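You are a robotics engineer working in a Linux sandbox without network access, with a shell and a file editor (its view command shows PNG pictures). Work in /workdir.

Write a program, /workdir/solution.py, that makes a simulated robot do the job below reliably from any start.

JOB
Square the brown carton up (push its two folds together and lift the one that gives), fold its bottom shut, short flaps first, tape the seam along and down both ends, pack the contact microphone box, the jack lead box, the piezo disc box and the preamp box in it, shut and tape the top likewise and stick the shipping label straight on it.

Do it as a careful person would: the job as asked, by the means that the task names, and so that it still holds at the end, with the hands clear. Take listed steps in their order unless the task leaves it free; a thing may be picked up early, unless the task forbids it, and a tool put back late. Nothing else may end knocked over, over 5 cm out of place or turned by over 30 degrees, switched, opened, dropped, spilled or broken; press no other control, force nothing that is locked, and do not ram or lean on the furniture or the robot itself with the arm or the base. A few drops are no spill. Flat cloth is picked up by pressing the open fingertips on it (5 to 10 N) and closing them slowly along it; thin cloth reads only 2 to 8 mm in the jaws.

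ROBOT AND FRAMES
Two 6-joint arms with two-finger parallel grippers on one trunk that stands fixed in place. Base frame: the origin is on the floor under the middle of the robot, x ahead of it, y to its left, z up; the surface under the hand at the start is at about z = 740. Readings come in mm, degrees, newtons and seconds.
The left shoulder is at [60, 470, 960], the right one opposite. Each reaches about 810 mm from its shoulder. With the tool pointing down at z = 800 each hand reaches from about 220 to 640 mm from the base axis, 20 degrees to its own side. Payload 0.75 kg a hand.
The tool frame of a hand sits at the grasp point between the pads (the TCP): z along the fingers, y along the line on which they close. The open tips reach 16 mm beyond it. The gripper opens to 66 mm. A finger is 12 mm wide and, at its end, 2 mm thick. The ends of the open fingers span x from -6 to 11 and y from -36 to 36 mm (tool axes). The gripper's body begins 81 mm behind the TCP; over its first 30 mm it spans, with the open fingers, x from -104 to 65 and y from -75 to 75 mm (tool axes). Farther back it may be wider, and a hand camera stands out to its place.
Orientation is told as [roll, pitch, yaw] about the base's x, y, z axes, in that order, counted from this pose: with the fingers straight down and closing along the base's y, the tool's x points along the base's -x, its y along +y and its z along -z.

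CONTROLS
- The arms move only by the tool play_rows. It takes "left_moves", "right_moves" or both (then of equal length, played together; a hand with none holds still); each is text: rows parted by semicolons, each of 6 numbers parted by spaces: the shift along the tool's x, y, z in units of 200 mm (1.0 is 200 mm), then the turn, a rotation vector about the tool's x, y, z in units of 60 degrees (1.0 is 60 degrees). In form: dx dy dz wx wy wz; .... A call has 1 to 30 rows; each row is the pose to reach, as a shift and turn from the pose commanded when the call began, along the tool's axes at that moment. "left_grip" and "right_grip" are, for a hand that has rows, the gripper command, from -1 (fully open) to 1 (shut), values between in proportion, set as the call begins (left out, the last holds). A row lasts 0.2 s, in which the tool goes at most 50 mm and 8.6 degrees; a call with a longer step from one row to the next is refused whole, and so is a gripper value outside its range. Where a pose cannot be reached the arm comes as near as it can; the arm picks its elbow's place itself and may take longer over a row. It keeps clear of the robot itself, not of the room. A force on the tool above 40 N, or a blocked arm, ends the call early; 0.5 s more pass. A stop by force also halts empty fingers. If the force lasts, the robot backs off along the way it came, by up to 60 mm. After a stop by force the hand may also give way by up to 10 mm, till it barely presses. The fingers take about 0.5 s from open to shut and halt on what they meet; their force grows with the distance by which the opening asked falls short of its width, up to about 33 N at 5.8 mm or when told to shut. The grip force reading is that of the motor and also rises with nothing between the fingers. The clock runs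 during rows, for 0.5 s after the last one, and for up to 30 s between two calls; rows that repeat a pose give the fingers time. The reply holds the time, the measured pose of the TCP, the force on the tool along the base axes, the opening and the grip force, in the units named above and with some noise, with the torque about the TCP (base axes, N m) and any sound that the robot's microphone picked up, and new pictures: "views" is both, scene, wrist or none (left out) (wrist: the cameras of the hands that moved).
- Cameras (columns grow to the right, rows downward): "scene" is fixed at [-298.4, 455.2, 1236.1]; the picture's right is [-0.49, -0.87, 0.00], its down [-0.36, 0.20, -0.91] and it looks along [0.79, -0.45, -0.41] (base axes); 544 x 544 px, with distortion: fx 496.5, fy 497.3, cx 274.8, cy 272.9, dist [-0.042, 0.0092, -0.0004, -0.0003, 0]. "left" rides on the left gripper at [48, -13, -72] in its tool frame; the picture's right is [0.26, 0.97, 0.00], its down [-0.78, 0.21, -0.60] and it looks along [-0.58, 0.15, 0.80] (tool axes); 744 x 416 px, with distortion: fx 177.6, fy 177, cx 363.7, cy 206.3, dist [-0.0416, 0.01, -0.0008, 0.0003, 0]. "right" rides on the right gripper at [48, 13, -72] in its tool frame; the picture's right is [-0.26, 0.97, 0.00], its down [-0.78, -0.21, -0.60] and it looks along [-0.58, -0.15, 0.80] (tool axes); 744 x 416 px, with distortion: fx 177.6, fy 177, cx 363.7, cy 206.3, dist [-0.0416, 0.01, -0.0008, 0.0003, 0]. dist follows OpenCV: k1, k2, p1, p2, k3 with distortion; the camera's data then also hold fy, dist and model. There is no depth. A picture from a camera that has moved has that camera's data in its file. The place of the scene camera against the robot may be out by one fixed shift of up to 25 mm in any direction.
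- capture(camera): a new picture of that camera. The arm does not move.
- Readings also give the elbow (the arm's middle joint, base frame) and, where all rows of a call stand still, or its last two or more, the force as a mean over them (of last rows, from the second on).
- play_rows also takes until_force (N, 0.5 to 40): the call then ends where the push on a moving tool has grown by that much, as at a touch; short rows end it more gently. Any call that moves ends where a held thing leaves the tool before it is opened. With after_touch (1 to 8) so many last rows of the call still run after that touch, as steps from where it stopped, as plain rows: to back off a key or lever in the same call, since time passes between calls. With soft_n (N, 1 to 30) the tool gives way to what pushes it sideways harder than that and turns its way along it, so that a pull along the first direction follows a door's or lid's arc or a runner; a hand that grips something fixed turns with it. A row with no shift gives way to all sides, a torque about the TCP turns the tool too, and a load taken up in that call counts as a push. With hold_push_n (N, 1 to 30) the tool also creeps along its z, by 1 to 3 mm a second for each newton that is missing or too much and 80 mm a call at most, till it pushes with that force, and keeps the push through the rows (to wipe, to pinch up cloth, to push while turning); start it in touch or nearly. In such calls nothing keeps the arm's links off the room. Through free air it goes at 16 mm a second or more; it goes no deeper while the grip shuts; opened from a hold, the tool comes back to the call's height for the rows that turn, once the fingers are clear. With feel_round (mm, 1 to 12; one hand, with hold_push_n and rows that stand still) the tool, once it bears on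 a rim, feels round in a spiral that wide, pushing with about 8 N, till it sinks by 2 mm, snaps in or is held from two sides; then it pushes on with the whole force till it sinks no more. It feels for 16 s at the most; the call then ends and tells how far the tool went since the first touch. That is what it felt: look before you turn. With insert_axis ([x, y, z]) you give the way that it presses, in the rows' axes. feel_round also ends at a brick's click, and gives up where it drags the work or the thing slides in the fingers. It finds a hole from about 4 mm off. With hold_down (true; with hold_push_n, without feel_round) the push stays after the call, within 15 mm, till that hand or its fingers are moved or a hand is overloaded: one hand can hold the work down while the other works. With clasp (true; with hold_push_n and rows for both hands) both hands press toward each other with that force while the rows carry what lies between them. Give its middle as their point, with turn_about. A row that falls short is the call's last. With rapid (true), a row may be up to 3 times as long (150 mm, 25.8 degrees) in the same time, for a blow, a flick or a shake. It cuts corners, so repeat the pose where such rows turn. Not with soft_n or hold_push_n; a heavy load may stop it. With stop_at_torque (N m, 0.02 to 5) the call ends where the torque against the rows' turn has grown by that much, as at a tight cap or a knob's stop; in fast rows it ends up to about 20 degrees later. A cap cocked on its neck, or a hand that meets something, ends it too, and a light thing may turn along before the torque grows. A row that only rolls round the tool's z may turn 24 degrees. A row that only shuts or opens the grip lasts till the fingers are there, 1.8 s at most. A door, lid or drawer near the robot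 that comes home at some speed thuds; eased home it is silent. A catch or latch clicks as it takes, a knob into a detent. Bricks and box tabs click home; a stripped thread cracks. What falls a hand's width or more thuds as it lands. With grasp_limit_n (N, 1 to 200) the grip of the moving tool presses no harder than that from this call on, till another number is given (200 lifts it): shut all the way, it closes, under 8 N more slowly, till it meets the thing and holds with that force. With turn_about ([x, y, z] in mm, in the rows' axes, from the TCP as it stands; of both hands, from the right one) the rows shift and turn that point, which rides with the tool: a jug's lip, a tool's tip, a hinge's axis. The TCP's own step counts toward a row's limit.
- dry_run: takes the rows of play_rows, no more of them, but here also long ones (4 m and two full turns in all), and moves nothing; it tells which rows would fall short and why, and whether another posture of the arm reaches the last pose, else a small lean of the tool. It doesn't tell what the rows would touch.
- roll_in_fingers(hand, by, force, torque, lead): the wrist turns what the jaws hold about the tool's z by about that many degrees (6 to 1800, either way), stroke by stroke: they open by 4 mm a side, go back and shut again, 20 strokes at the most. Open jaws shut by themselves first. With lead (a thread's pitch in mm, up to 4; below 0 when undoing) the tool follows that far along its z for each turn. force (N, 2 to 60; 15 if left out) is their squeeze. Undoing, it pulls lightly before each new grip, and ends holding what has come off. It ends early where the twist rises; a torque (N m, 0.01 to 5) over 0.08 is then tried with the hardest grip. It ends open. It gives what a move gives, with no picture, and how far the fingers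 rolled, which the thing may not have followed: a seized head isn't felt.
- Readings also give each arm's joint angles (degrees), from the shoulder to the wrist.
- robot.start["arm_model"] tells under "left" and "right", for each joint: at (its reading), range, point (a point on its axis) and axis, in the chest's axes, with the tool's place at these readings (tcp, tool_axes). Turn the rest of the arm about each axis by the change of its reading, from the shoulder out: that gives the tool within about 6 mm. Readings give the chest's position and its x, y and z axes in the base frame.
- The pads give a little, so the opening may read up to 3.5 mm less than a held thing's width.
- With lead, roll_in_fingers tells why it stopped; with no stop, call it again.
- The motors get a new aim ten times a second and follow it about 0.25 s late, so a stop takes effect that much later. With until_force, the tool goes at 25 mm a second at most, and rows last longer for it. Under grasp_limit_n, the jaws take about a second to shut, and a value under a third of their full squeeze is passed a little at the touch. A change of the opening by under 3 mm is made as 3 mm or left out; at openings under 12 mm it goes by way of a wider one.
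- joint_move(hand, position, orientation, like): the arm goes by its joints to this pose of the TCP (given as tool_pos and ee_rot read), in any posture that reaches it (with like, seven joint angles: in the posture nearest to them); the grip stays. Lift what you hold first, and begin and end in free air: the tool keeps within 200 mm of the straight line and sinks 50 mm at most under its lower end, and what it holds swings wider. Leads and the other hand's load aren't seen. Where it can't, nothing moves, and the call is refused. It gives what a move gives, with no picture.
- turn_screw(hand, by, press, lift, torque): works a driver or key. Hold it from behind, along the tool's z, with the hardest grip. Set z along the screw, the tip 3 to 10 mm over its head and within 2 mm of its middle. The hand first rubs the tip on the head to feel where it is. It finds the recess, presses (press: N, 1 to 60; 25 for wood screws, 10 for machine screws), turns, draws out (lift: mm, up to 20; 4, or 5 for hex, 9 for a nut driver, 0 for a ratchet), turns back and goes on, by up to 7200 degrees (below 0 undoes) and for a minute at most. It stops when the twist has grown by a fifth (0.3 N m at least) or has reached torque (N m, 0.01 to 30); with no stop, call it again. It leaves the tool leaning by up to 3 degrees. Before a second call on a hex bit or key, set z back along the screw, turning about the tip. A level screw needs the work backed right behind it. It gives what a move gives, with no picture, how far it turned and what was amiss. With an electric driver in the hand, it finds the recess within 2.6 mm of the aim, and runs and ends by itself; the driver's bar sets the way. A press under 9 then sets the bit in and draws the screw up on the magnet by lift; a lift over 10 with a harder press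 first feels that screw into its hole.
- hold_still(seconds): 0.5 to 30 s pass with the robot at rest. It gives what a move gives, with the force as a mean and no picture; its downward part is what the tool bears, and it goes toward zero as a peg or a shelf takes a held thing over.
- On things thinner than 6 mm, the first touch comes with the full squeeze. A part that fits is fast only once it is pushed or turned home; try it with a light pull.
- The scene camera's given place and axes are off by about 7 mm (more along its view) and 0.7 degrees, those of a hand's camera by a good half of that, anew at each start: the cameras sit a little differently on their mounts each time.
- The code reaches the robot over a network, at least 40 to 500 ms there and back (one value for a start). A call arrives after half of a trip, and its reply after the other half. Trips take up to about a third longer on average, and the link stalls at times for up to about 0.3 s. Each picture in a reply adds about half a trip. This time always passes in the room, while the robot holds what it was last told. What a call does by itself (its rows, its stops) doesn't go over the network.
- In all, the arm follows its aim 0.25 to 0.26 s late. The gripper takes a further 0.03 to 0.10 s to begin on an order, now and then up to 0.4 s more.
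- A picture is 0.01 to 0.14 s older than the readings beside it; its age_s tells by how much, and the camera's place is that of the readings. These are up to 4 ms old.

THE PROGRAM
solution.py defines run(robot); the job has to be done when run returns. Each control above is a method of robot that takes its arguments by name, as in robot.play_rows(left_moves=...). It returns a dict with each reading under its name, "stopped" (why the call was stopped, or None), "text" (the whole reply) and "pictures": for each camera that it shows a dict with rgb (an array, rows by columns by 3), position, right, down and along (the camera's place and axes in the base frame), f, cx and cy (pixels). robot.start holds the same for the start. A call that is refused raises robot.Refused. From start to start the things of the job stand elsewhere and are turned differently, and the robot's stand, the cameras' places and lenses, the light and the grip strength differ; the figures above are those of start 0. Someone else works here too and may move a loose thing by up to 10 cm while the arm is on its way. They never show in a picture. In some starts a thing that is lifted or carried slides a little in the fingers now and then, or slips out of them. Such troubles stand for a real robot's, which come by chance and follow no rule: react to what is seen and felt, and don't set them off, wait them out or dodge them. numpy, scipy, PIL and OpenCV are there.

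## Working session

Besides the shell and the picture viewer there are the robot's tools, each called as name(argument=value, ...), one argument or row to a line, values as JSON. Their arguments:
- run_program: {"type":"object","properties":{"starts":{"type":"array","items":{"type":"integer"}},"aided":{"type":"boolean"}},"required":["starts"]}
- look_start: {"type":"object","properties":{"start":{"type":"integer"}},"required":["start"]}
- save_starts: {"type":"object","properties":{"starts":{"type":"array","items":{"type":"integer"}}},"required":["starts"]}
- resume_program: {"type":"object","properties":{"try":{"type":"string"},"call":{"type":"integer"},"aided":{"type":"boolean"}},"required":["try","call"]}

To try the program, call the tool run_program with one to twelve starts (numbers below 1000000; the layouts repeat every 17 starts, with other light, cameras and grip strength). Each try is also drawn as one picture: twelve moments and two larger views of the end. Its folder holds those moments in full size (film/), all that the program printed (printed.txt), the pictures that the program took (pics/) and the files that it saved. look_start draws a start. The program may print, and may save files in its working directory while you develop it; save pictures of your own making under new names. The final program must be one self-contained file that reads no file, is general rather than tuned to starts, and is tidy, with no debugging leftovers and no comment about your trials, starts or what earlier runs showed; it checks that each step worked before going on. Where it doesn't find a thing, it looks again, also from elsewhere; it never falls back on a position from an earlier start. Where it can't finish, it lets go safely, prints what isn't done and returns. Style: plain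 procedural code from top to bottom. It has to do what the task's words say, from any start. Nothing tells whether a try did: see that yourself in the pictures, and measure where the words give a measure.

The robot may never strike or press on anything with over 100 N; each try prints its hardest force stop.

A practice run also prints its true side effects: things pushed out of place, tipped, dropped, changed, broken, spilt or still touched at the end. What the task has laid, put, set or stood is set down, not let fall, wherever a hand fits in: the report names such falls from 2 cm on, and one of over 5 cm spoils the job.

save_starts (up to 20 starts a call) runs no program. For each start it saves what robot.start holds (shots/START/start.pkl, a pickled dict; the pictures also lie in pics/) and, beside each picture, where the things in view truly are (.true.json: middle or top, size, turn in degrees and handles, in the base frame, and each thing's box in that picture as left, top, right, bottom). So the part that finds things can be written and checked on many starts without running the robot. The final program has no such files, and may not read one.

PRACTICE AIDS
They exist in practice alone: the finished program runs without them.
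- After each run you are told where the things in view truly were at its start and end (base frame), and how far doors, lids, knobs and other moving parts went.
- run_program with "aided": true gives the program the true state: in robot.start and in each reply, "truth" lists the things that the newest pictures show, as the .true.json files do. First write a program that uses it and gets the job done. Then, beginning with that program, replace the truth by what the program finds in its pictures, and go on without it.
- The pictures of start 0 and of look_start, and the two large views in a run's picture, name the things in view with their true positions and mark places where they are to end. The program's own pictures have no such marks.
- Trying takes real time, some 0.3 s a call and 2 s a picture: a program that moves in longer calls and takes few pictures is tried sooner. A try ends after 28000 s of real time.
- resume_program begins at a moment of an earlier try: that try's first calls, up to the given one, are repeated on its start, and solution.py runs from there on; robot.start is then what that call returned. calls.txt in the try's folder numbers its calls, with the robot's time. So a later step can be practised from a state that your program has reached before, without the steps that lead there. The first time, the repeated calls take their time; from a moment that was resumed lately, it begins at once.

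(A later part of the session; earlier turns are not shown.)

```bash
cd /workdir && cat src/3shapes.py src/4route.py
```

```text
# ---------------------------------------------------------------- shapes of things

def solid(corners):
    """A convex body: its faces' planes, which of them are broad enough to show, and points along its edges."""
    corners = np.array(corners, float)
    hull, marks = ConvexHull(corners), []
    faces, numbers = np.unique(hull.equations.round(5), axis=0, return_inverse=True)
    for a, triangle, neighbours in zip(numbers.ravel(), hull.simplices, hull.neighbors):
        for k, b in enumerate(numbers.ravel()[neighbours]):
            start, end = corners[np.delete(triangle, k)]
            if a < b and norm(end - start) > 5:
                shares = np.linspace(0, 1, 2 * int(norm(end - start) // 9 + 1) + 1)[1::2]
                marks += [(start + t * (end - start), unit(end - start), (a, b)) for t in shares]
    points, ways, pairs = map(np.array, zip(*marks))
    depths = np.ptp(corners @ faces[:, :3].T, axis=0)
    return dict(normals=faces[:, :3], reach=-faces[:, 3], broad=(depths < 4) | (depths.min() > 4),
                points=points, ways=ways, faces=pairs)


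def block(x, y, z):
    return solid([(a * x, b * y, c * z) for a in (-0.5, 0.5) for b in (-0.5, 0.5) for c in (-0.5, 0.5)])


def drum(radius, height):
    return solid([radius * heading(a) + b * height * EZ for a in range(0, 360, 15) for b in (-0.5, 0.5)])


LONG, SHORT, DEEP, FLAP, CARD = 210.0, 150.0, 96.0, 76.0, 3.5
WALLS = (block(LONG, CARD, DEEP), block(SHORT, CARD, DEEP - 8))
FLAPS = (block(LONG - 4, CARD, FLAP), block(SHORT - 4, CARD, FLAP))
BOXES = {"contact microphone box": (78, 52, 36), "jack lead box": (84, 50, 32),
         "piezo disc box": (62, 48, 28), "preamp box": (66, 46, 34)}
BOX_SHAPES = {name: block(*size) for name, size in BOXES.items()}
ROLL, HANDLE = drum(54, 48), block(128, 22, 30)
LABEL = block(114, 76, 0.2)
FINGER = [solid([(x, y, z) for xs, ys, z in ends for x in xs for y in ys]) for ends in (
    (((-2, 9), (0, 2), 16), ((-20, 20), (3, 22), -35)), (((-20, 26), (3, 26), -40), ((-24, 34), (4, 28), -66)))]


def finger_parts(pose, width):
    p, R = pose
    return [(shape, p + s * width / 2 * R[:, 1], R * V(1, s, 1)) for s in (-1, 1) for shape in FINGER]


def carton_parts(c):
    """The carton's panels. Its sides count back, left, front, right; flaps are shut at 90 and open at 0."""
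    R = about_z(c["phi"]) @ spin(EX * (c["tilt"] - 90))
    z = c["z"] if c["tilt"] else TABLE + CARD + SHORT / 2 * sind(c["theta"])
    middle, a, b = V(c["x"], c["y"], z), LONG / 2 * EX, SHORT / 2 * heading(c["theta"])
    parts = []
    for i, (to_wall, along) in enumerate(((-b, a), (a, b), (b, -a), (-a, -b))):
        along = unit(along)
        out = np.cross(along, EZ)
        wall = to_wall + CARD / 2 * out
        parts.append((WALLS[i % 2], middle + R @ wall, R @ np.column_stack([along, -out, EZ])))
        for up, angle in ((EZ, c["upper%d" % i]), (-EZ, c["lower"])):
            way = up * cosd(angle) - out * sind(angle)
            hinge = wall + up * (DEEP / 2 - 4 * (i % 2))
            parts.append((FLAPS[i % 2], middle + R @ (hinge + FLAP / 2 * way),
                          R @ np.column_stack([along, np.cross(way, along), way])))
    return parts


def pose_of(thing):
    return V(thing["x"], thing["y"], thing["z"]), about_z(thing["phi"]) @ spin(V(thing["roll"], thing["pitch"], 0))


def parts_of(name, thing):
    """The solids that make up a thing, each as (shape, position, axes)."""
    if name == "carton":
        return carton_parts(thing)
    p, R = pose_of(thing)
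    if name == "gun":
        return [(ROLL, p, R), (HANDLE, p + R @ V(-124.5, -24.8, 0), R)]
    return [(LABEL if name == "label" else BOX_SHAPES[name], p, R)]


def planes(parts):
    """The faces of all the parts as normals and offsets, and where each part's faces begin."""
    normals = [shape["normals"] @ R.T for shape, p, R in parts]
    offsets = [shape["reach"] + n @ p for (shape, p, R), n in zip(parts, normals)]
    return np.vstack(normals), np.concatenate(offsets), np.cumsum([0] + [len(n) for n in normals[:-1]])


def edge_points(parts):
    return np.vstack([p + shape["points"] @ R.T for shape, p, R in parts])


def distance_between(ours, theirs):
    return min(gaps(np.c_[edge_points(a), edge_points(a)[:, 0] * 0], planes(b)).min() for a, b in ((ours, theirs), (theirs, ours)))


# ---------------------------------------------------------------- moves through free air

FINGER_BALLS = V((3, 2, 12, 6), (2, 6, -2, 9), (0, 11, -20, 14), (-6, 15, -48, 16), (18, 15, -52, 16), (2, 14, -70, 18))
HAND_BALLS = V(*[(0, y, -96, 26) for y in (-56, -28, 0, 28, 56)], (-83, 0, -104, 32), (-45, 0, -110, 20),
               (30, 0, -100, 20), (0, 0, -135, 38), (0, 0, -170, 36), (0, 0, -200, 40))
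FIXTURES = [(block(3000, 3000, 100), V(0, 0, TABLE - 50), np.eye(3)), (block(550, 1400, 200), V(-100, 0, 738), np.eye(3)),
            (drum(85, 250), V(60, 470, 920), np.eye(3)), (drum(85, 250), V(60, -470, 920), np.eye(3))]
CLEARANCE = 18


def camera_place(h):
    return V(48, -13 * SIDE[h], -72)


def balls(h, q, width=None):
    """Balls (x, y, z, radius) that cover a hand, what it holds and its arm."""
    elbow, wrist, p, R = chain(h, q)
    finger = FINGER_BALLS + V(0, (opening(h) if width is None else width) / 2, 0, 0)
    hand = np.vstack([finger, finger * V(1, -1, 1, 1), HAND_BALLS, np.r_[camera_place(h), 22], S["held"][h]])
    arm = between([wrist, elbow, shoulder(h)], 6)[:8]
    return np.vstack([np.c_[p + hand[:, :3] @ R.T, hand[:, 3]], np.c_[arm, np.full(len(arm), 42)]])


def obstacles(props=True):
    parts = FIXTURES + S["props"] * props
    return planes(parts + [part for name in WORLD for part in parts_of(name, WORLD[name])])


def gaps(ours, solids):
    """The distance from a set of balls to each of the solids."""
    normals, offsets, firsts = solids
    return (np.maximum.reduceat(ours[:, :3] @ normals.T - offsets, firsts, axis=1) - ours[:, 3:]).min(axis=0)


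def apart(ours, theirs):
    return (np.linalg.norm(ours[:, None, :3] - theirs[:, :3], axis=2) - ours[:, 3:] - theirs[:, 3]).min()


def other(h):
    return HANDS[h == "left"]


def joint_steps(h, a, b):
    poses = [fk(h, a + (b - a) * t) for t in np.linspace(0, 1, 9)]
    return max(int(np.abs(b - a).max() / 8) + 1, *(steps(u, v, 36 / 8, 7 / 8) for u, v in zip(poses, poses[1:])))


def route(h, goal, width, beside):
    """Joint angles along a free way to the goal, while the other arm stands at `beside`; None if there is none."""
    solids, theirs, start = obstacles(), balls(other(h), beside), S["q"][h]

    def room(q):
        ours = balls(h, q, width)
        return np.r_[gaps(ours, solids), apart(ours, theirs) - 10]

    if room(goal)[-1] < 0:
        return None
    need = np.minimum(np.minimum(room(start), room(goal)), CLEARANCE) - 2
    chance = np.random.default_rng(0)
    for attempt in range(400):
        stops = [start, goal]
        if attempt:
            size = 30 + min(attempt, 200)
            stops[1:1] = [ik(h, shifted(fk(h, q), size * (0.6 * chance.normal(size=3) + EZ)), q) for q in stops]
            if any(q is None for q in stops):
                continue
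            stops[1:3] = [q + chance.normal(size=6) * attempt / 12 for q in stops[1:3]]
        plan = [a + (b - a) * t for a, b in zip(stops, stops[1:]) for t in eased(joint_steps(h, a, b))]
        if all(allowed(h, q) and np.all(room(q) >= need) for q in plan):
            return plan
    return None


def schedule(goals, widths):
    """Plans that bring the arms to their goals, together or else one after the other; None if there are none."""
    if len(goals) == 2:
        plans = {h: route(h, goals[h], widths[h], goals[other(h)]) for h in HANDS}
        if all(plans.values()):
            n = max(map(len, plans.values()))
            plans = {h: [S["q"][h]] + plan + plan[-1:] * (n - len(plan)) for h, plan in plans.items()}
            room = [apart(*(balls(h, plans[h][i], widths[h]) for h in HANDS)) for i in range(n + 1)]
            if min(room) >= min(room[0], room[-1], 2 * CLEARANCE) - 2:
                return [{h: plan[1:] for h, plan in plans.items()}]
    for order in (list(goals), list(goals)[::-1]):
        besides = (S["q"][other(order[0])], goals[order[0]])
        turns = [{h: route(h, goals[h], widths[h], beside)} for h, beside in zip(order, besides)]
        if all(plan for plans in turns for plan in plans.values()):
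            return turns
    return None


def swing(goals, grips=None):
    """Take one or both arms through free air to the given joint angles."""
    grips = grips or {}
    for h in goals:
        if goals[h] is None:
            raise Failed("the %s arm has no posture for the next step" % h)
        if not S["anchored"][h]:
            anchor(h)
        S["trim"][h], S["push"][h] = np.zeros(6), ZERO
    widths = {h: max(opening(h), grips.get(h, 0)) for h in HANDS}
    turns = schedule(goals, widths)
    for h in HANDS:
        if turns is None and len(goals) == 2:
            for plans in schedule({h: parked(h)}, widths) or []:
                drive(plans)
            turns = schedule(goals, widths)
    if turns is None:
        raise Failed("there is no free way for the arms")
    for plans in turns:
        if not drive(plans, {h: grips[h] for h in plans if h in grips}):
            raise Failed("an arm was stopped on its way")


def reach(paths, grips=None):
    """Swing to the first pose of each path, in a posture that serves the whole path."""
    swing({h: posture(h, path) for h, path in paths.items()}, grips)


def viewpoint(h, beside, target, distance, azimuth=0, elevation=70, roll=0):
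    """Joint angles for a look at the target, from as near the wanted direction as the arm can get.

    The azimuth counts from the arm's shoulder toward the far side of the table. The other arm stands at `beside`.
    """
    home, solids, theirs = bearing(shoulder(h) - target), obstacles(), balls(other(h), beside, 66)
    for lower, share, more in ((a, b, c) for b in (1, 0.5, 0) for c in (0, 50, 100) for a in range(0, 36, 5)):
        up = elevation - lower
        away = heading(home - SIDE[h] * azimuth * share) * cosd(up) + EZ * sind(up)
        R = frame(-away, heading(home) - 0.5 * EZ) @ about_z(roll * SIDE[h] * share) @ frame(V(-0.22, 0.06 * SIDE[h], 1), EX).T
        q = posture(h, [(target + (distance + more) * away - R @ camera_place(h), R)])
        if q is not None and q[2] > 35:
            ours = balls(h, q, 66)
            if gaps(ours, solids).min() > CLEARANCE and apart(ours, theirs) > 50:
                return q
    return None


def turn_to(views):
    """Bring the hands' cameras to their views, each given by the arguments of viewpoint."""
    goals = {}
    for h, view in views.items():
        q = viewpoint(h, goals.get(other(h), parked(other(h)) if other(h) in views else S["q"][other(h)]), *view)
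        goals[h] = parked(h) if q is None else q
    swing(goals)


def parked(h):
    return branches(h, (V(340, 330 * SIDE[h], 1000), frame(-EZ, -EX)))[0]
```

```bash
cd /workdir && cat src/5see.py src/6find.py
```

```text
# ---------------------------------------------------------------- seeing

HUES = {"carton": [(36, 16, 0.16)], "gun": [(0, 13, 0.3), (29, 10, 0.58)], "contact microphone box": [(148, 28, 0.2)],
        "jack lead box": [(212, 22, 0.27)], "piezo disc box": [(53, 11, 0.42)], "preamp box": [(357, 16, 0.2)]}
OPPONENTS = V((0.12, 0.2, 0.06), (1, -1, 0), (0.5, 0.5, -1))


def ramp(x, low, high):
    return np.clip((x - low) / (high - low), 0, 1)


def likeness(name, rgb):
    """From 0 to 1, how much each pixel of a picture has the thing's colour."""
    hue, saturation, value = np.moveaxis(cv2.cvtColor(rgb.astype(np.float32), cv2.COLOR_RGB2HSV), -1, 0)
    if name == "label":
        return ramp(value, 130, 200) * ramp(saturation, 0.25, 0.13)
    saturation = saturation * (1 + ramp(value, 225, 250))
    return ramp(value, 12, 35) * np.max([ramp(np.abs(wrap(hue - middle)), 1.4 * width, 0.8 * width)
                                         * ramp(saturation, 0.7 * least, 1.3 * least) for middle, width, least in HUES[name]], axis=0)


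def eye(view):
    """The calibrated place and axes of the camera that took a view."""
    c = view["camera"]
    p, R = fk(c, view["arms"][c][0] + S["offset"][c]) if c in HANDS else (ZERO, np.eye(3))
    place, axes = S["seat"][c]
    return p + R @ (place + S["mount"][c][:3]), R @ axes @ spin(S["mount"][c][3:])


def project(view, points):
    p, R = eye(view)
    local = (points - p) @ R
    x, y = np.moveaxis(np.clip(local[..., :2] / np.maximum(local[..., 2:], 1e-3), -3, 3), -1, 0)
    (k1, k2, p1, p2, k3), r2, K = view["dist"], x * x + y * y, view["lens"]
    gain = 1 + r2 * (k1 + r2 * (k2 + r2 * k3))
    return np.stack([K[0, 2] + K[0, 0] * (x * gain + 2 * p1 * x * y + p2 * (r2 + 2 * x * x)),
                     K[1, 2] + K[1, 1] * (y * gain + 2 * p2 * x * y + p1 * (r2 + 2 * y * y))], axis=-1)


def rays(view, pixels):
    flat = cv2.undistortPoints(pixels.reshape(-1, 1, 2).astype(float), view["lens"], view["dist"])[:, 0]
    ways = np.c_[flat, np.ones(len(flat))] @ eye(view)[1].T
    return ways / np.linalg.norm(ways, axis=1)[:, None]


def sample(image, pixels, outside=0):
    return cv2.remap(image, pixels.astype(np.float32), None, cv2.INTER_LINEAR, borderValue=outside)


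def cast(origin, ways, solids):
    """How far each ray goes before it meets one of the solids."""
    normals, offsets, firsts = solids
    slope = ways @ normals.T + 1e-12
    t = (offsets - normals @ origin) / slope
    enter = np.maximum.reduceat(np.where(slope < 0, t, -1e9), firsts, axis=1)
    leave = np.minimum.reduceat(np.where(slope > 0, t, 1e9), firsts, axis=1)
    return np.where((enter < leave) & (enter > 0), enter, 1e4).min(axis=1)


def mask(view):
    """Note how far each pixel of a view sees before the robot is in the way; gives the pixels that see the table."""
    size = view["rgb"].shape
    grid = np.mgrid[1.5:size[0]:4, 1.5:size[1]:4][::-1].transpose(1, 2, 0)
    origin, ways, body, parts = eye(view)[0], rays(view, grid), [], FIXTURES[1:]
    for h, (angles, width) in view["arms"].items():
        parts += finger_parts(fk(h, angles + S["offset"][h]), width)
        if h != view["camera"]:
            body += list(balls(h, angles + S["offset"][h], width)[2 * len(FINGER_BALLS):] - np.r_[origin, -5])
    body = np.array(body)
    along = ways @ body[:, :3].T
    meets = (along > 0) & (np.sum(body[:, :3] ** 2, axis=1) - along ** 2 < body[:, 3] ** 2)
    free = np.minimum(np.where(meets, along, 1e4).min(axis=1), cast(origin, ways, planes(parts)))
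    view["free"] = cv2.resize(cv2.erode(free.reshape(grid.shape[:2]), np.ones((3, 3))), size[1::-1],
                              interpolation=cv2.INTER_NEAREST).astype(np.float32)
    return grid.reshape(-1, 2)[cast(origin, ways, planes(FIXTURES[:1])) < free]


def snap(camera):
    """A picture, white-balanced on the grey mat, with what it takes to place its camera."""
    reply = S["robot"].capture(camera=camera)
    picture = reply["pictures"][camera]
    if camera not in S["seat"]:
        p, R = reading(camera) if camera in HANDS else (ZERO, np.eye(3))
        S["seat"][camera] = (R.T @ (picture["position"] - p),
                             R.T @ np.column_stack([picture["right"], picture["down"], picture["along"]]))
    view = dict(camera=camera, arms={h: (motors(h), opening(h)) for h in HANDS},
                rgb=np.array(picture["rgb"], np.float32), dist=np.array(picture.get("dist", np.zeros(5)), float),
                lens=V((picture["f"], 0, picture["cx"]), (0, picture.get("fy", picture["f"]), picture["cy"]), (0, 0, 1)))
    columns, rows = mask(view).astype(int).T
    colours = view["rgb"][rows, columns]
    grey = colours[(np.ptp(colours, axis=1) < 0.27 * colours.max(axis=1)) & (colours.max(axis=1) < 240)
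                   & (colours.min(axis=1) > 70) & (colours[:, 2] > 0.87 * colours[:, 0])]
    S["cast"].setdefault(camera, [np.ones((1, 3))]).append(grey / grey.mean(axis=1, keepdims=True))
    view["rgb"] /= np.median(np.vstack(S["cast"][camera][:12]), axis=0)
    keep_shot(camera, reply)  #dbg
    return view


def contour(name, view, alone=False):
    """The edge points of a thing that a view shows as the border of a coloured face.

    Gives their numbers, their pixels, the way out of the face, and whether the thing ends there.
    """
    parts, origin = parts_of(name, WORLD[name]), eye(view)[0]
    points = edge_points(parts)
    ways = np.vstack([shape["ways"] @ R.T for shape, p, R in parts])
    normals = np.vstack([shape["normals"][shape["faces"]] @ R.T for shape, p, R in parts])
    distance = np.linalg.norm(points - origin, axis=1)
    sight = (points - origin) / distance[:, None]
    shown = (np.sum(normals * sight[:, None], axis=2) < 0) & np.vstack([shape["broad"][shape["faces"]] for shape, p, R in parts])
    pixels = project(view, points)
    if alone:
        clear = cast(origin, sight, planes(parts)) > distance - 3
    else:
        clear = np.minimum(cast(origin, sight, obstacles(props=False)), sample(view["free"], pixels[None])[0]) > distance - 3
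    ids = np.flatnonzero((shown.sum(axis=1) == 1) & clear)
    if not len(ids):
        return ids, pixels[ids], pixels[ids], clear[ids]
    pixels, outward = pixels[ids], normals[ids, shown[ids, 0].astype(int)]
    out = (project(view, points[ids] + ways[ids]) - pixels) @ V((0, 1), (-1, 0))
    out *= (np.sign(np.sum(out * (project(view, points[ids] + outward) - pixels), axis=1)) / (np.linalg.norm(out, axis=1) + 1e-9))[:, None]
    inside, outside = (cast(origin, rays(view, pixels + k * out), planes(parts)) < distance[ids] + 400 for k in (-3, 4))
    return ids[inside], pixels[inside], out[inside], ~outside[inside]


def edges_near(name, view, pixels, out, scale, span=10):
    """Across each contour point: where colour edges lie (in steps of `scale` pixels) and how well they suit."""
    across = np.arange(-span - 3, span + 4) * scale
    image = cv2.GaussianBlur(view["rgb"], (0, 0), 0.5 * scale)
    lines = pixels[:, None] + across[:, None] * out[:, None]
    beside = (out @ V((0, 1), (-1, 0)))[:, None] * 1.5 * scale
    colours = sum(sample(image, lines + k * beside) for k in (-1, 0, 1)) / 3
    like, shades = likeness(name, colours), colours @ OPPONENTS.T
    step = np.linalg.norm(shades[:, 2:] - shades[:, :-2], axis=2)
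    before, here, after = step[:, 1:-3], step[:, 2:-2], step[:, 3:-1]
    inside, outside = np.maximum(like[:, :-6], like[:, 1:-5]), np.minimum(like[:, 5:-1], like[:, 6:])
    seen = sample(view["free"], lines) > 150
    suit = (here > before) * (here >= after) * here / (here + 15) * inside * (1 - 0.65 * outside) * seen[:, :-6] * seen[:, 6:]
    return np.arange(-span, span + 1) + np.clip(0.5 * (after - before) / (2 * here - after - before + 1e-6), -0.5, 0.5), suit


def refine(names, views, unknowns, scales):
    """Fit unknowns, each (holder, key, spread), so that the things' edges lie on those in the views."""
    spreads, total = V(*[spread for holder, key, spread in unknowns]), np.zeros(len(unknowns))
    for scale in scales:
        seen = [(name, view, *contour(name, view)[:3]) for name in names for view in views]
        seen = [entry for entry in seen if len(entry[2])]
        if not seen:
            return

        def across():
            points = {name: edge_points(parts_of(name, WORLD[name])) for name in names}
            return np.concatenate([np.sum((project(view, points[name][ids]) - pixels) * out, axis=1)
                                   for name, view, ids, pixels, out in seen]) / scale

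        slopes = []
        for holder, key, spread in unknowns:
            holder[key] += 0.01 * spread
            slopes.append(across() / 0.01)
            holder[key] -= 0.01 * spread
        J, change = np.transpose(slopes), np.zeros(len(unknowns))
        places, suit = map(np.vstack, zip(*[edges_near(name, view, pixels, out, scale) for name, view, ids, pixels, out in seen]))
        for width in (4.5, 3.5, 2.6, 2, 1.5, 1.2, 1.2):
            weights = suit * np.exp(-0.5 * ((places - (J @ change)[:, None]) / width) ** 2)
            weights /= (weights.sum(axis=1, keepdims=True) + 0.25) * 2 * width ** 2
            change = np.linalg.solve((J.T * weights.sum(axis=1)) @ J + np.eye(len(unknowns)),
                                     J.T @ np.sum(weights * places, axis=1) - total)
        total += change
        for (holder, key, spread), amount in zip(unknowns, change * spreads):
            holder[key] += amount


def support(name, views):
    """The share of a thing's visible outline that lies on suitable edges."""
    found = []
    for view in views:
        ids, pixels, out, ends = contour(name, view)
        if ends.any():
            found += list(edges_near(name, view, pixels[ends], out[ends], 1, 2)[1].max(axis=1) > 0.15)
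    return sum(found) / (len(found) + 6)


def search(name, views, radius, turns):
    """The places (x, y, phi) round a thing's present one where its outline best parts its colour from the rest."""
    thing, step = WORLD[name], max(radius / 22, 5)
    shifts = np.mgrid[-radius:radius + 1:step, -radius:radius + 1:step, 0:1].reshape(3, -1).T
    maps = [cv2.GaussianBlur(np.where(view["free"] > 300, likeness(name, view["rgb"]), 0).astype(np.float32), (0, 0), 1.5)
            for view in views]
    first, found = thing["phi"], []
    for turn in turns:
        thing["phi"] = first + turn
        points, score = edge_points(parts_of(name, thing)), np.zeros(len(shifts))
        for view, like in zip(views, maps):
            origin = eye(view)[0]
            ids, pixels, out, ends = contour(name, view, alone=True)
            if ends.any():
                pick = np.flatnonzero(ends)[::1 + ends.sum() // 60]
                moved = points[ids[pick]] + shifts[:, None]
                margin = out[pick] * (1.4 * step * view["lens"][0, 0] / np.linalg.norm(moved - origin, axis=2))[..., None]
                pixels = project(view, moved)
                seen = sample(view["free"], pixels + margin) > 300
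                score += np.mean(seen * (sample(like, pixels - margin) - sample(like, pixels + margin)), axis=1)
        found += [(score[i], V(thing["x"], thing["y"], thing["phi"]) + shifts[i]) for i in np.argsort(-score)[:30]]
    thing["phi"], best = first, []
    for score, place in sorted(found, key=lambda entry: -entry[0]):
        if all(norm(place - other_place) > 25 for other_place in best):
            best.append(place)
    return best[:3]


# ---------------------------------------------------------------- finding things

LOOSE = dict(x=8, y=8, z=4, phi=10, roll=7, pitch=7)
FLAT = dict(x=8, y=8, z=1.5, phi=6)
LYING = dict(x=8, y=8, phi=4, theta=6)
UPRIGHT = dict(x=8, y=8, z=1, phi=5, theta=5, upper0=8, upper1=8, upper2=8, upper3=8)
CALIBRATION_VIEWS = ((280, 0, 70, 0), (250, -50, 55, -40), (270, 55, 60, 70), (300, 25, 42, -80), (250, -30, 50, 110),
                     (270, 70, 50, 0), (280, -60, 60, 40), (210, 0, 62, -110), (330, 10, 38, 25))
OTHER_VIEWS = ((300, 0, 70), (290, -60, 55), (290, 60, 55))


def middle_of(name):
    return np.mean([p for shape, p, R in parts_of(name, WORLD[name])], axis=0)


def unknowns_of(name, spreads):
    return [(WORLD[name], key, spread) for key, spread in spreads.items()]


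def locate(name, views, spreads, radius=130):
    """Update a thing's pose from the views: near its last place, else within the radius. Tells whether it showed."""
    thing, last = WORLD[name], dict(WORLD[name])

    def attempt(x, y, phi):
        thing.update(last, x=x, y=y, phi=phi)
        refine([name], views, unknowns_of(name, spreads), (3, 2, 1, 1))
        return support(name, views), dict(thing)

    tries = [attempt(last["x"], last["y"], last["phi"])]
    if tries[0][0] < 0.75 and radius:
        thing.update(last)
        turns = range(-90, 90, 15) if name in BOXES else range(-40, 41, 8)
        tries += [attempt(*place) for place in search(name, views, radius, turns)]
    share, best = max(tries, key=lambda entry: entry[0])
    thing.update(best)  #dbg
    report(name, views, share, len(tries))  #dbg
    thing.update(best if share > 0.55 else last)
    return share > 0.55


def find(name, spreads, hands=HANDS):
    """Go and look at a thing, from other sides too if it does not show."""
    views = []
    for standpoint in OTHER_VIEWS:
        turn_to({h: (middle_of(name) + 30 * SIDE[h] * EY * (len(hands) - 1), *standpoint) for h in hands})
        views = views[-3:] + [snap(camera) for camera in (*hands, "scene")]
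        if locate(name, views, spreads, 130 if len(views) <= 3 else 250):
            return WORLD[name]
    raise Failed("the %s is not to be seen" % name)


def calibrate():
    """Find the flat carton, and from many looks at it the joints' offsets and the cameras' mounts."""
    S["props"] = [(block(600, 1400, 160), V(500, 0, TABLE), np.eye(3))]
    WORLD["carton"] = dict(x=450, y=0, z=0, phi=90, theta=2, tilt=0, lower=0, upper0=0, upper1=0, upper2=0, upper3=0)
    swing({h: parked(h) for h in HANDS}, {h: 66 for h in HANDS})
    unknowns = unknowns_of("carton", dict(x=15, y=15, phi=5))
    unknowns += [(S["offset"][h], i, spread) for h in HANDS for i, spread in enumerate((1, 0.5, 0.5, 3, 2, 3))]
    unknowns += [(S["mount"][c], i, spread) for c in S["mount"]
                 for i, spread in enumerate(np.repeat((4, 0.3) if c in HANDS else (12, 0.7), 3))]
    for attempt in range(3):
        views = [snap("scene")]
        if not locate("carton", views, dict(x=15, y=15, phi=5), 220):
            find("carton", dict(x=15, y=15, phi=5))
        target = middle_of("carton")
        S["props"][1:] = [(block(200, 480, 520), level(target, TABLE) + 335 * EX, np.eye(3))]
        for i in range(len(CALIBRATION_VIEWS)):
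            turn_to({h: (target + 70 * SIDE[h] * EY, *CALIBRATION_VIEWS[i - 3 * (h == "left")]) for h in HANDS[::(-1) ** i]})
            views += [snap(h) for h in HANDS]
        for scales in ((6, 4, 3, 2), (1, 1, 1)):
            refine(["carton"], views, unknowns, scales)
            for view in views:
                mask(view)
        for h in HANDS:
            resync(h)
        if np.percentile([support("carton", [view]) for view in views], 15) > 0.6:
            return
        for values in (*S["offset"].values(), *S["mount"].values()):
            values[:] = 0
    raise Failed("the cameras do not agree on the carton")


def survey():
    """Find the boxes on the carton's left, and the tape gun and the label on its right."""
    target, views = middle_of("carton"), []
    for standpoint in OTHER_VIEWS:
        turn_to({"left": (target + 330 * EY, *standpoint), "right": (target - 360 * EY + 30 * EZ, *standpoint)})
        views += [snap(h) for h in HANDS]
    views.append(snap("scene"))
    S["props"] = S["props"][1:]
    guesses = [(name, 310, TABLE + 6 + size[2] / 2, LOOSE) for name, size in BOXES.items()]
    for name, aside, z, spreads in guesses + [("gun", -260, TABLE + 29, FLAT), ("label", -430, TABLE + 75, FLAT)]:
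        WORLD[name] = dict(x=target[0], y=target[1] + aside, z=z, phi=0, roll=0, pitch=0)
        if not locate(name, views, spreads, 230):
            find(name, spreads, HANDS[aside < 0:][:1])
    label = WORLD["label"]
    S["props"].append((block(118, 120, 148), level(middle_of("label"), TABLE) + 26 * heading(label["phi"]), about_z(label["phi"])))
```

```bash
cd /workdir; cat dev/f2.py; cat dev/mock.py; cat l.sh; sed -n 40,48p runs/056_start0/calls.txt | cut -c1-150
```

```text
def run(robot):
    begin(robot)
    def job():
        calibrate(); log("off %s" % {h: S["offset"][h].round(1).tolist() for h in HANDS}); survey(); save_state("surveyed")
        c = WORLD["carton"]
        spread_tube(20); find("carton", LYING); save_state("spread")
        stand_up(); find("carton", UPRIGHT); save_state("stood")
        twist_square(141); find("carton", UPRIGHT); save_state("square")
        crease_short_flaps((*BENCH, 135)); find("carton", UPRIGHT); save_state("creased")
        shut_long_flaps(); locate("carton", [snap(k) for k in ("left", "right", "scene")], UPRIGHT); save_state("shut")
    guarded(job)
"""Kinematic dry run of solution.py: python3 mock.py START"""
import sys, os, pickle, glob, json, numpy as np
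os.makedirs("/tmp/mock", exist_ok=True); os.chdir("/tmp/mock")
for f in glob.glob("*"):
    if os.path.isfile(f): os.remove(f)
exec(open("/workdir/solution.py").read())
def to_rpy(R): return Rotation.from_matrix(R @ DOWNWARD).as_euler("xyz", degrees=True)
def true_things(s):
    T = {}
    for c in ("scene", "left", "right"):
        for t in json.load(open(f"/workdir/shots/{s}/pics/000_{c}.true.json"))["things"]: T[t["name"]] = t
    return T
class Mock:
    class Refused(Exception): pass
    def __init__(s, start):
        st = pickle.load(open("/workdir/shots/%s/start.pkl" % start, "rb"))
        s.q = {h: np.array(st[h + "_joint angles"], float)[[0, 1, 3, 4, 5, 6]] for h in HANDS}
        s.t, s.w, s.calls = 0, {h: 66.0 for h in HANDS}, 0
        s.cmd = {h: fk(h, s.q[h]) for h in HANDS}
        s.start = dict(s.rep(), truth=list(true_things(start).values())); del s.start["pictures"]
    def rep(s):
        r = dict(time_s=s.t, stopped=None, text="", truth=[], pictures={c: None for c in HANDS + ("scene",)})
        for h in HANDS:
            p, R = fk(h, s.q[h])
            r.update({h + "_tool_pos": p.tolist(), h + "_ee_rot": to_rpy(R).tolist(), h + "_joint angles": np.insert(s.q[h], 2, 0).tolist(),
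                      h + "_ft_force": [0, 0, 0], h + "_wrist_torque": [0, 0, 0], h + "_grip_width": s.w[h], h + "_gripper_force": 0})
        return r
    def joint_move(s, hand, **k): s.cmd[hand] = fk(hand, s.q[hand]); return s.rep()
    def play_rows(s, **k):
        s.calls += 1
        rows = {h: np.array([[float(v) for v in r.split()] for r in k[h + "_moves"].split(";")]) for h in HANDS if h + "_moves" in k}
        worst = 1e9; base = dict(s.cmd); n = len(next(iter(rows.values()))); assert n <= 30
        for h in HANDS:
            if h + "_grip" in k: assert h in rows; s.w[h] = max(3, 33 * (1 - k[h + "_grip"]))
        for i in range(n):
            for h, R in rows.items():
                p0, R0 = base[h]
                pose = (p0 + R0 @ R[i, :3] * 200, R0 @ spin(R[i, 3:] * 60))
                mm, deg = norm(pose[0] - s.cmd[h][0]), angle_between(pose[1], s.cmd[h][1])
                if mm > 50 or deg > 8.6: print("call", s.calls, h, "row", i, "too long", round(mm), round(deg, 1))
                s.cmd[h] = pose
                q = min((s.q[h] + wrap(b - s.q[h]) for b in branches(h, pose)), key=lambda b: np.abs(b - s.q[h]).sum(), default=None)
                if q is None: print("call", s.calls, h, "row", i, "out of reach")
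                else: s.q[h] = q
            worst = min(worst, apart(*(balls(h, s.q[h], s.w[h]) for h in HANDS)))
        if worst < 15: print("call", s.calls, "hands within %.0f" % worst)
        s.t += 0.2 * n + 0.6
        return s.rep()
    def hold_still(s, seconds): s.t += seconds; return s.rep()
    def capture(s, camera): return s.rep()
def snap(camera): return dict(camera=camera)
def calibrate():
    T = {t["name"]: t for t in S["robot"].start["truth"]}; S["T"] = T
    X, Y = T["brown carton front top flap"]["centre"][:2]; X -= 86
    WORLD["carton"] = dict(x=X, y=Y - 75, z=0, phi=90, theta=2, tilt=0, lower=0, upper0=0, upper1=0, upper2=0, upper3=0)
    swing({h: parked(h) for h in HANDS})
    S["props"] = [None, (block(200, 480, 520), V(X + 335, Y - 75, TABLE), np.eye(3))]
def locate(name, views, spreads, radius=0):
    t, T = WORLD[name], S["T"]
    if name not in S.setdefault("mocked", ["carton"]):
        S["mocked"].append(name)
        tr = T.get(TRUE_NAMES.get(name, name)); c = WORLD["carton"]
        if tr is None: tr = dict(centre=[c["x"] + 10, c["y"] + (-275 if name == "gun" else 400), 769], yaw=6)
        t.update(zip("xyz", tr["centre"]), phi=wrap(tr["yaw"] + 90 * (name != "gun"), 180))
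        if name == "gun": t.update(zip("xyz", V(*tr["centre"]) + about_z(tr["yaw"]) @ V(35.5, 8.5, 0)))
    return True
_survey = survey
def survey():
    S["props"][0] = S["props"][1]; _survey()
if __name__ == "__main__":
    for start in sys.argv[1:]:
        robot = Mock(start); t0 = time.time()
        log("#### %s" % start); run(robot)
        print("mock", start, "ok:", robot.calls, "calls, t=%.0f, cpu %.1f" % (robot.t, time.time() - t0))
#!/bin/bash
d=$(ls -td /workdir/runs/*/ | head -1); echo $d; cat $d/log.txt
40 81.8 s play_rows
41 82.0 s capture
42 82.4 s capture
43 86.2 s play_rows
44 86.4 s capture
45 86.7 s capture
46 87.0 s capture
47 95.3 s play_rows
48 100.8 s play_rows
```

resume_program(
  try="056_start0",
  call=43,
  aided=true,
)

```text
start 0: the program ran to its end; ended at 276 s after 125 calls; force stops 3, the hardest at 40 N; side effects: pk gun was pushed out of place; picture: runs/057_start0/film.png
truly, at the start (base frame, mm): brown carton middle [424.0, 85.0, 742.0], turned -90.0 degrees; contact microphone box middle [418.0, 416.0, 767.0], turned 76.0 degrees; brown carton inside top [382.0, 85.0, 818.0], turned -90.0 degrees; jack lead box middle [453.0, 251.0, 764.0], turned -176.0 degrees; piezo disc box middle [603.0, 314.0, 762.0], turned 47.0 degrees; preamp box middle [312.0, 270.0, 766.0], turned 41.0 degrees; shipping label middle [427.0, -441.0, 815.0], turned -84.0 degrees; brown carton back bottom flap middle [338.0, -65.0, 751.0], turned to 0.0 degrees (shut 90.0, open 0.0); brown carton back wall middle [425.0, -65.0, 751.0], turned to 178.0 degrees (shut 90.0, open 0.0); brown carton right bottom flap middle [342.0, -95.0, 744.0], turned to -0.0 degrees (shut 90.0, open 0.0); brown carton front bottom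 flap middle [338.0, 85.0, 742.0], turned to 0.0 degrees (shut 90.0, open 0.0); brown carton left bottom flap middle [342.0, 115.0, 748.0], turned to 0.0 degrees (shut 90.0, open 0.0); brown carton back top flap middle [511.0, -65.0, 751.0], turned to 0.0 degrees (shut 90.0, open 0.0); brown carton left wall middle [424.0, 115.0, 748.0], turned to 2.0 degrees (shut 90.0, open 0.0); brown carton front top flap middle [511.0, 85.0, 742.0], turned to 0.0 degrees (shut 90.0, open 0.0); brown carton left top flap middle [507.0, 115.0, 748.0], turned to 0.0 degrees (shut 90.0, open 0.0)
truly, at the end (base frame, mm): brown carton middle [412.0, 42.0, 742.0], turned -68.0 degrees; contact microphone box middle [418.0, 416.0, 767.0], turned 76.0 degrees; brown carton inside top [373.0, 26.0, 818.0], turned -68.0 degrees; jack lead box middle [453.0, 251.0, 764.0], turned -176.0 degrees; piezo disc box middle [603.0, 314.0, 762.0], turned 47.0 degrees; preamp box middle [312.0, 270.0, 766.0], turned 41.0 degrees; shipping label middle [427.0, -441.0, 815.0], turned -84.0 degrees; brown carton right bottom flap middle [404.0, -156.0, 744.0], turned to 0.1 degrees (shut 90.0, open 0.0); brown carton right wall middle [480.0, -125.0, 744.0], turned to 2.0 degrees (shut 90.0, open 0.0); red tape gun middle [478.0, -311.0, 769.0], turned 2.0 degrees; brown carton left wall middle [401.0, 70.0, 748.0], turned to 2.0 degrees (shut 90.0, open 0.0); brown carton back bottom flap middle [389.0, -129.0, 751.0], turned to 0.3 degrees (shut 90.0, open 0.0); brown carton back wall middle [469.0, -97.0, 751.0], turned to 178.0 degrees (shut 90.0, open 0.0); brown carton left bottom flap middle [324.0, 39.0, 748.0], turned to 0.0 degrees (shut 90.0, open 0.0); brown carton left top flap middle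 [477.0, 101.0, 748.0], turned to 0.1 degrees (shut 90.0, open 0.0); brown carton right top flap middle [556.0, -94.0, 744.0], turned to -0.0 degrees (shut 90.0, open 0.0)
truly, parts that move: brown carton back bottom flap turns from 90 (shut) to 0 (open) degrees: 0 at the start, 0 to 0.3 on the way, 0.3 at the end; brown carton back wall turns from 90 (shut) to 0 (open) degrees: 178 at the start, 169 to 178 on the way, 178 at the end; brown carton right bottom flap turns from 90 (shut) to 0 (open) degrees: -0 at the start, -0 to 0.1 on the way, 0.1 at the end; brown carton front bottom flap turns from 90 (shut) to 0 (open) degrees: 0 at the start, 0 to 0.4 on the way, 0.3 at the end; brown carton left bottom flap turns from 90 (shut) to 0 (open) degrees: 0 at the start, 0 to 0 on the way, 0 at the end; brown carton back top flap turns from 90 (shut) to 0 (open) degrees: 0 at the start, 0 to 0.1 on the way, 0.1 at the end; brown carton left wall turns from 90 (shut) to 0 (open) degrees: 2 at the start, 2 to 11 on the way, 2 at the end; brown carton front top flap turns from 90 (shut) to 0 (open) degrees: 0 at the start, 0 to 0.2 on the way, 0.2 at the end
```

```bash
cd /workdir && ./l.sh | cut -c1-170
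```

```text
/workdir/runs/057_start0/
  see#3 carton 0.97 [422,8,0] phi 90 th 2 0/0/0/0 || [424,10,746] yaw -90 tilt 0 th 2 b 0/0/0/-0 t 0/0/0/?
TRY -6 738 20
   touch zl 744.2 zr 739.7 span 365.9 F [-9. 11. 10.] [ -7. -13.   4.] | [425,12,746] yaw -90 tilt 0 th 2 b 0/0/0
   push zl 744.2 zr 741.4 span 365.2 F [-7. 28. 12.] [ -8. -31.   3.] |  th 2 b 0/0/0/-0 t 0/0/0/?
   lift zl 744.2 zr 763.2 span 363.1 F [-5. 28. 11.] [  1. -21.  -4.] | [431,14,758] yaw -88 tilt 0 th 11 b 0/0/
  see#6 carton 0.96 [426,8,0] phi 91 th 2 0/0/0/0 || [428,10,746] yaw -89 tilt 0 th 2 b 0/0/0/-0 t 0/0/0/?
TRY 24 748.7 14
   touch zl 744.1 zr 749.7 span 360.8 F [-7. 11. 12.] [-6. -9.  3.] | [428,11,746] yaw -89 tilt 0 th 2 b 0/0/0
   push zl 744.1 zr 749.8 span 360.6 F [-6. 19. 10.] [ -5. -18.   2.] | [428,11,746] yaw -89 tilt 0 th 2 b 0/0/0
   lift zl 745.9 zr 774.7 span 303.0 F [-3.  3.  2.] [ 0.  0. -6.] | [428,-14,746] yaw -82 tilt 0 th 2 b 0/0/
  see#9 carton 0.97 [426,-18,0] phi 98 th 2 0/0/0/0 || [428,-16,746] yaw -82 tilt 0 th 2 b 0/0/0/0 t 0/0/0/?
TRY 24 748.7 20
   !! 145.3 stops so far: 1, the hardest at 40 N / stopped in row 6 (right hand): the force on the tool passed its limit at 40 N (the readings are from after the stop); t
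   !! 147.6 stops so far: 1, the hardest at 40 N
   touch zl 750.4 zr 758.9 span 339.2 F [-4.  4.  1.] [-4. -2.  4.] | [428,-16,746] yaw -82 tilt 0 th 2 b 0/0/
   push zl 756.2 zr 760.5 span 278.3 F [-1.  2.  0.] [-5. -2.  2.] | [428,-20,746] yaw -81 tilt 0 th 2 b 0/0/
   lift zl 756.7 zr 782.9 span 276.7 F [-0.  1.  1.] [ 4.  3. -6.] | [428,-20,746] yaw -81 tilt 0 th 2 b 0/0/
  see#12 carton 0.96 [426,-22,0] phi 99 th 2 0/0/0/0 || [428,-20,746] yaw -81 tilt 0 th 2 b 0/0/0/0 t 0/0/0/?
TRY 24 746 20
   touch zl 743.9 zr 751.2 span 360.4 F [-6. 10. 11.] [-6. -4. 20.] | [429,-20,746] yaw -81 tilt 0 th 2 b 0/0/
   push zl 743.6 zr 750.7 span 360.3 F [-13.  30.  11.] [ -4. -20.  17.] | [430,-21,746] yaw -81 tilt 0 th 2 b 0/0/
   lift zl 743.8 zr 759.1 span 359.9 F [-7. 23.  5.] [ 11. -13.  -7.] | [429,-24,750] yaw -81 tilt 1 th 2 b 0/0/
  see#15 carton 0.97 [427,-26,0] phi 99 th 2 0/0/0/0 || [429,-25,746] yaw -80 tilt 0 th 2 b 0/0/0/0 t 0/0/0/?
TRY 24 751.5 20
   touch zl 743.8 zr 752.2 span 352.0 F [-6.  9. 12.] [-5. -4.  3.] | [428,-26,748] yaw -79 tilt 2 th 2 b 0/0/
   push zl 749.7 zr 754.6 span 282.1 F [-4.  4.  3.] [-3. -2. -1.] | [433,-49,747] yaw -73 tilt 2 th 2 b 0/0/
   lift zl 750.2 zr 775.7 span 281.2 F [-3.  4.  2.] [ 1.  2. -6.] | [434,-50,747] yaw -73 tilt 2 th 2 b 0/0/
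  see#18 carton 0.96 [431,-52,0] phi 106 th 2 0/0/0/0 || [434,-50,746] yaw -73 tilt 0 th 2 b 0/0/0/0 t 0/0/0/?
TRY -6 738 14
   touch zl 744.1 zr 740.0 span 372.3 F [-10.  15.  16.] [-6. -9. 13.] | [434,-50,746] yaw -73 tilt 0 th 2 b 0/0/
   push zl 743.8 zr 739.9 span 365.9 F [-11.  21.  14.] [ -1. -20.   5.] | [434,-53,746] yaw -71 tilt 0 th 2 b 0/0/
   lift zl 743.8 zr 758.8 span 366.0 F [-9. 19. 12.] [  5. -15.  -6.] | [436,-52,756] yaw -71 tilt 3 th 2 b 0/0/
  see#21 carton 0.97 [434,-55,0] phi 108 th 2 0/0/0/0 || [436,-53,746] yaw -71 tilt 0 th 2 b 0/0/0/-0 t ?/0/0/?
TRY -6 738 27
   touch zl 743.7 zr 739.3 span 366.8 F [-4.  7.  7.] [-7. -9. 11.] | [436,-56,746] yaw -70 tilt 0 th 2 b 0/0/
   !! 245.1 stops so far: 2, the hardest at 40 N / stopped in row 5 (left hand): the force on the tool passed its limit at 40 N (the readings are from after the stop); th
   push zl 744.0 zr 740.5 span 366.9 F [ 0.  0. -1.] [-2. -2. -0.] | [442,-56,746] yaw -71 tilt 0 th 2 b 0/0/
   !! 246.9 stops so far: 3, the hardest at 40 N / stopped in row 5 (right hand): the arm was blocked (hand on something outside); the commanded pose is now the measured 
   lift zl 744.8 zr 748.3 span 367.0 F [-1.  1. -1.] [-7. -5.  3.] | [447,-56,746] yaw -70 tilt 0 th 2 b 0/0/
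   !! 251.1 stops so far: 3, the hardest at 40 N
  see#24 carton 0.96 [430,-15,0] phi 106 th 2 0/0/0/0 || [432,-13,746] yaw -74 tilt 0 th 2 b 0/0/0/0 t 0/0/0/?
TRY 24 748.7 27
   touch zl 744.1 zr 749.5 span 361.1 F [-8. 15. 14.] [-6. -8.  2.] | [434,-13,746] yaw -74 tilt 0 th 2 b 0/0/
   !! 270.3 stops so far: 4, the hardest at 40 N / stopped in row 5 (left hand): the force on the tool passed its limit at 40 N (the readings are from after the stop); th
   push zl 743.9 zr 750.2 span 362.0 F [-1.  2.  3.] [-0. -2.  1.] | [435,-14,748] yaw -74 tilt 0 th 3 b 0/0/
   !! 272.0 stops so far: 5, the hardest at 40 N / stopped in row 4 (right hand): the arm was blocked (hand on something outside); the commanded pose is now the measured 
   lift zl 744.7 zr 761.1 span 362.2 F [-1. -0. -1.] [-3. -2.  3.] | [439,-15,746] yaw -74 tilt 0 th 2 b 0/0/
   !! 276.2 stops so far: 5, the hardest at 40 N
```

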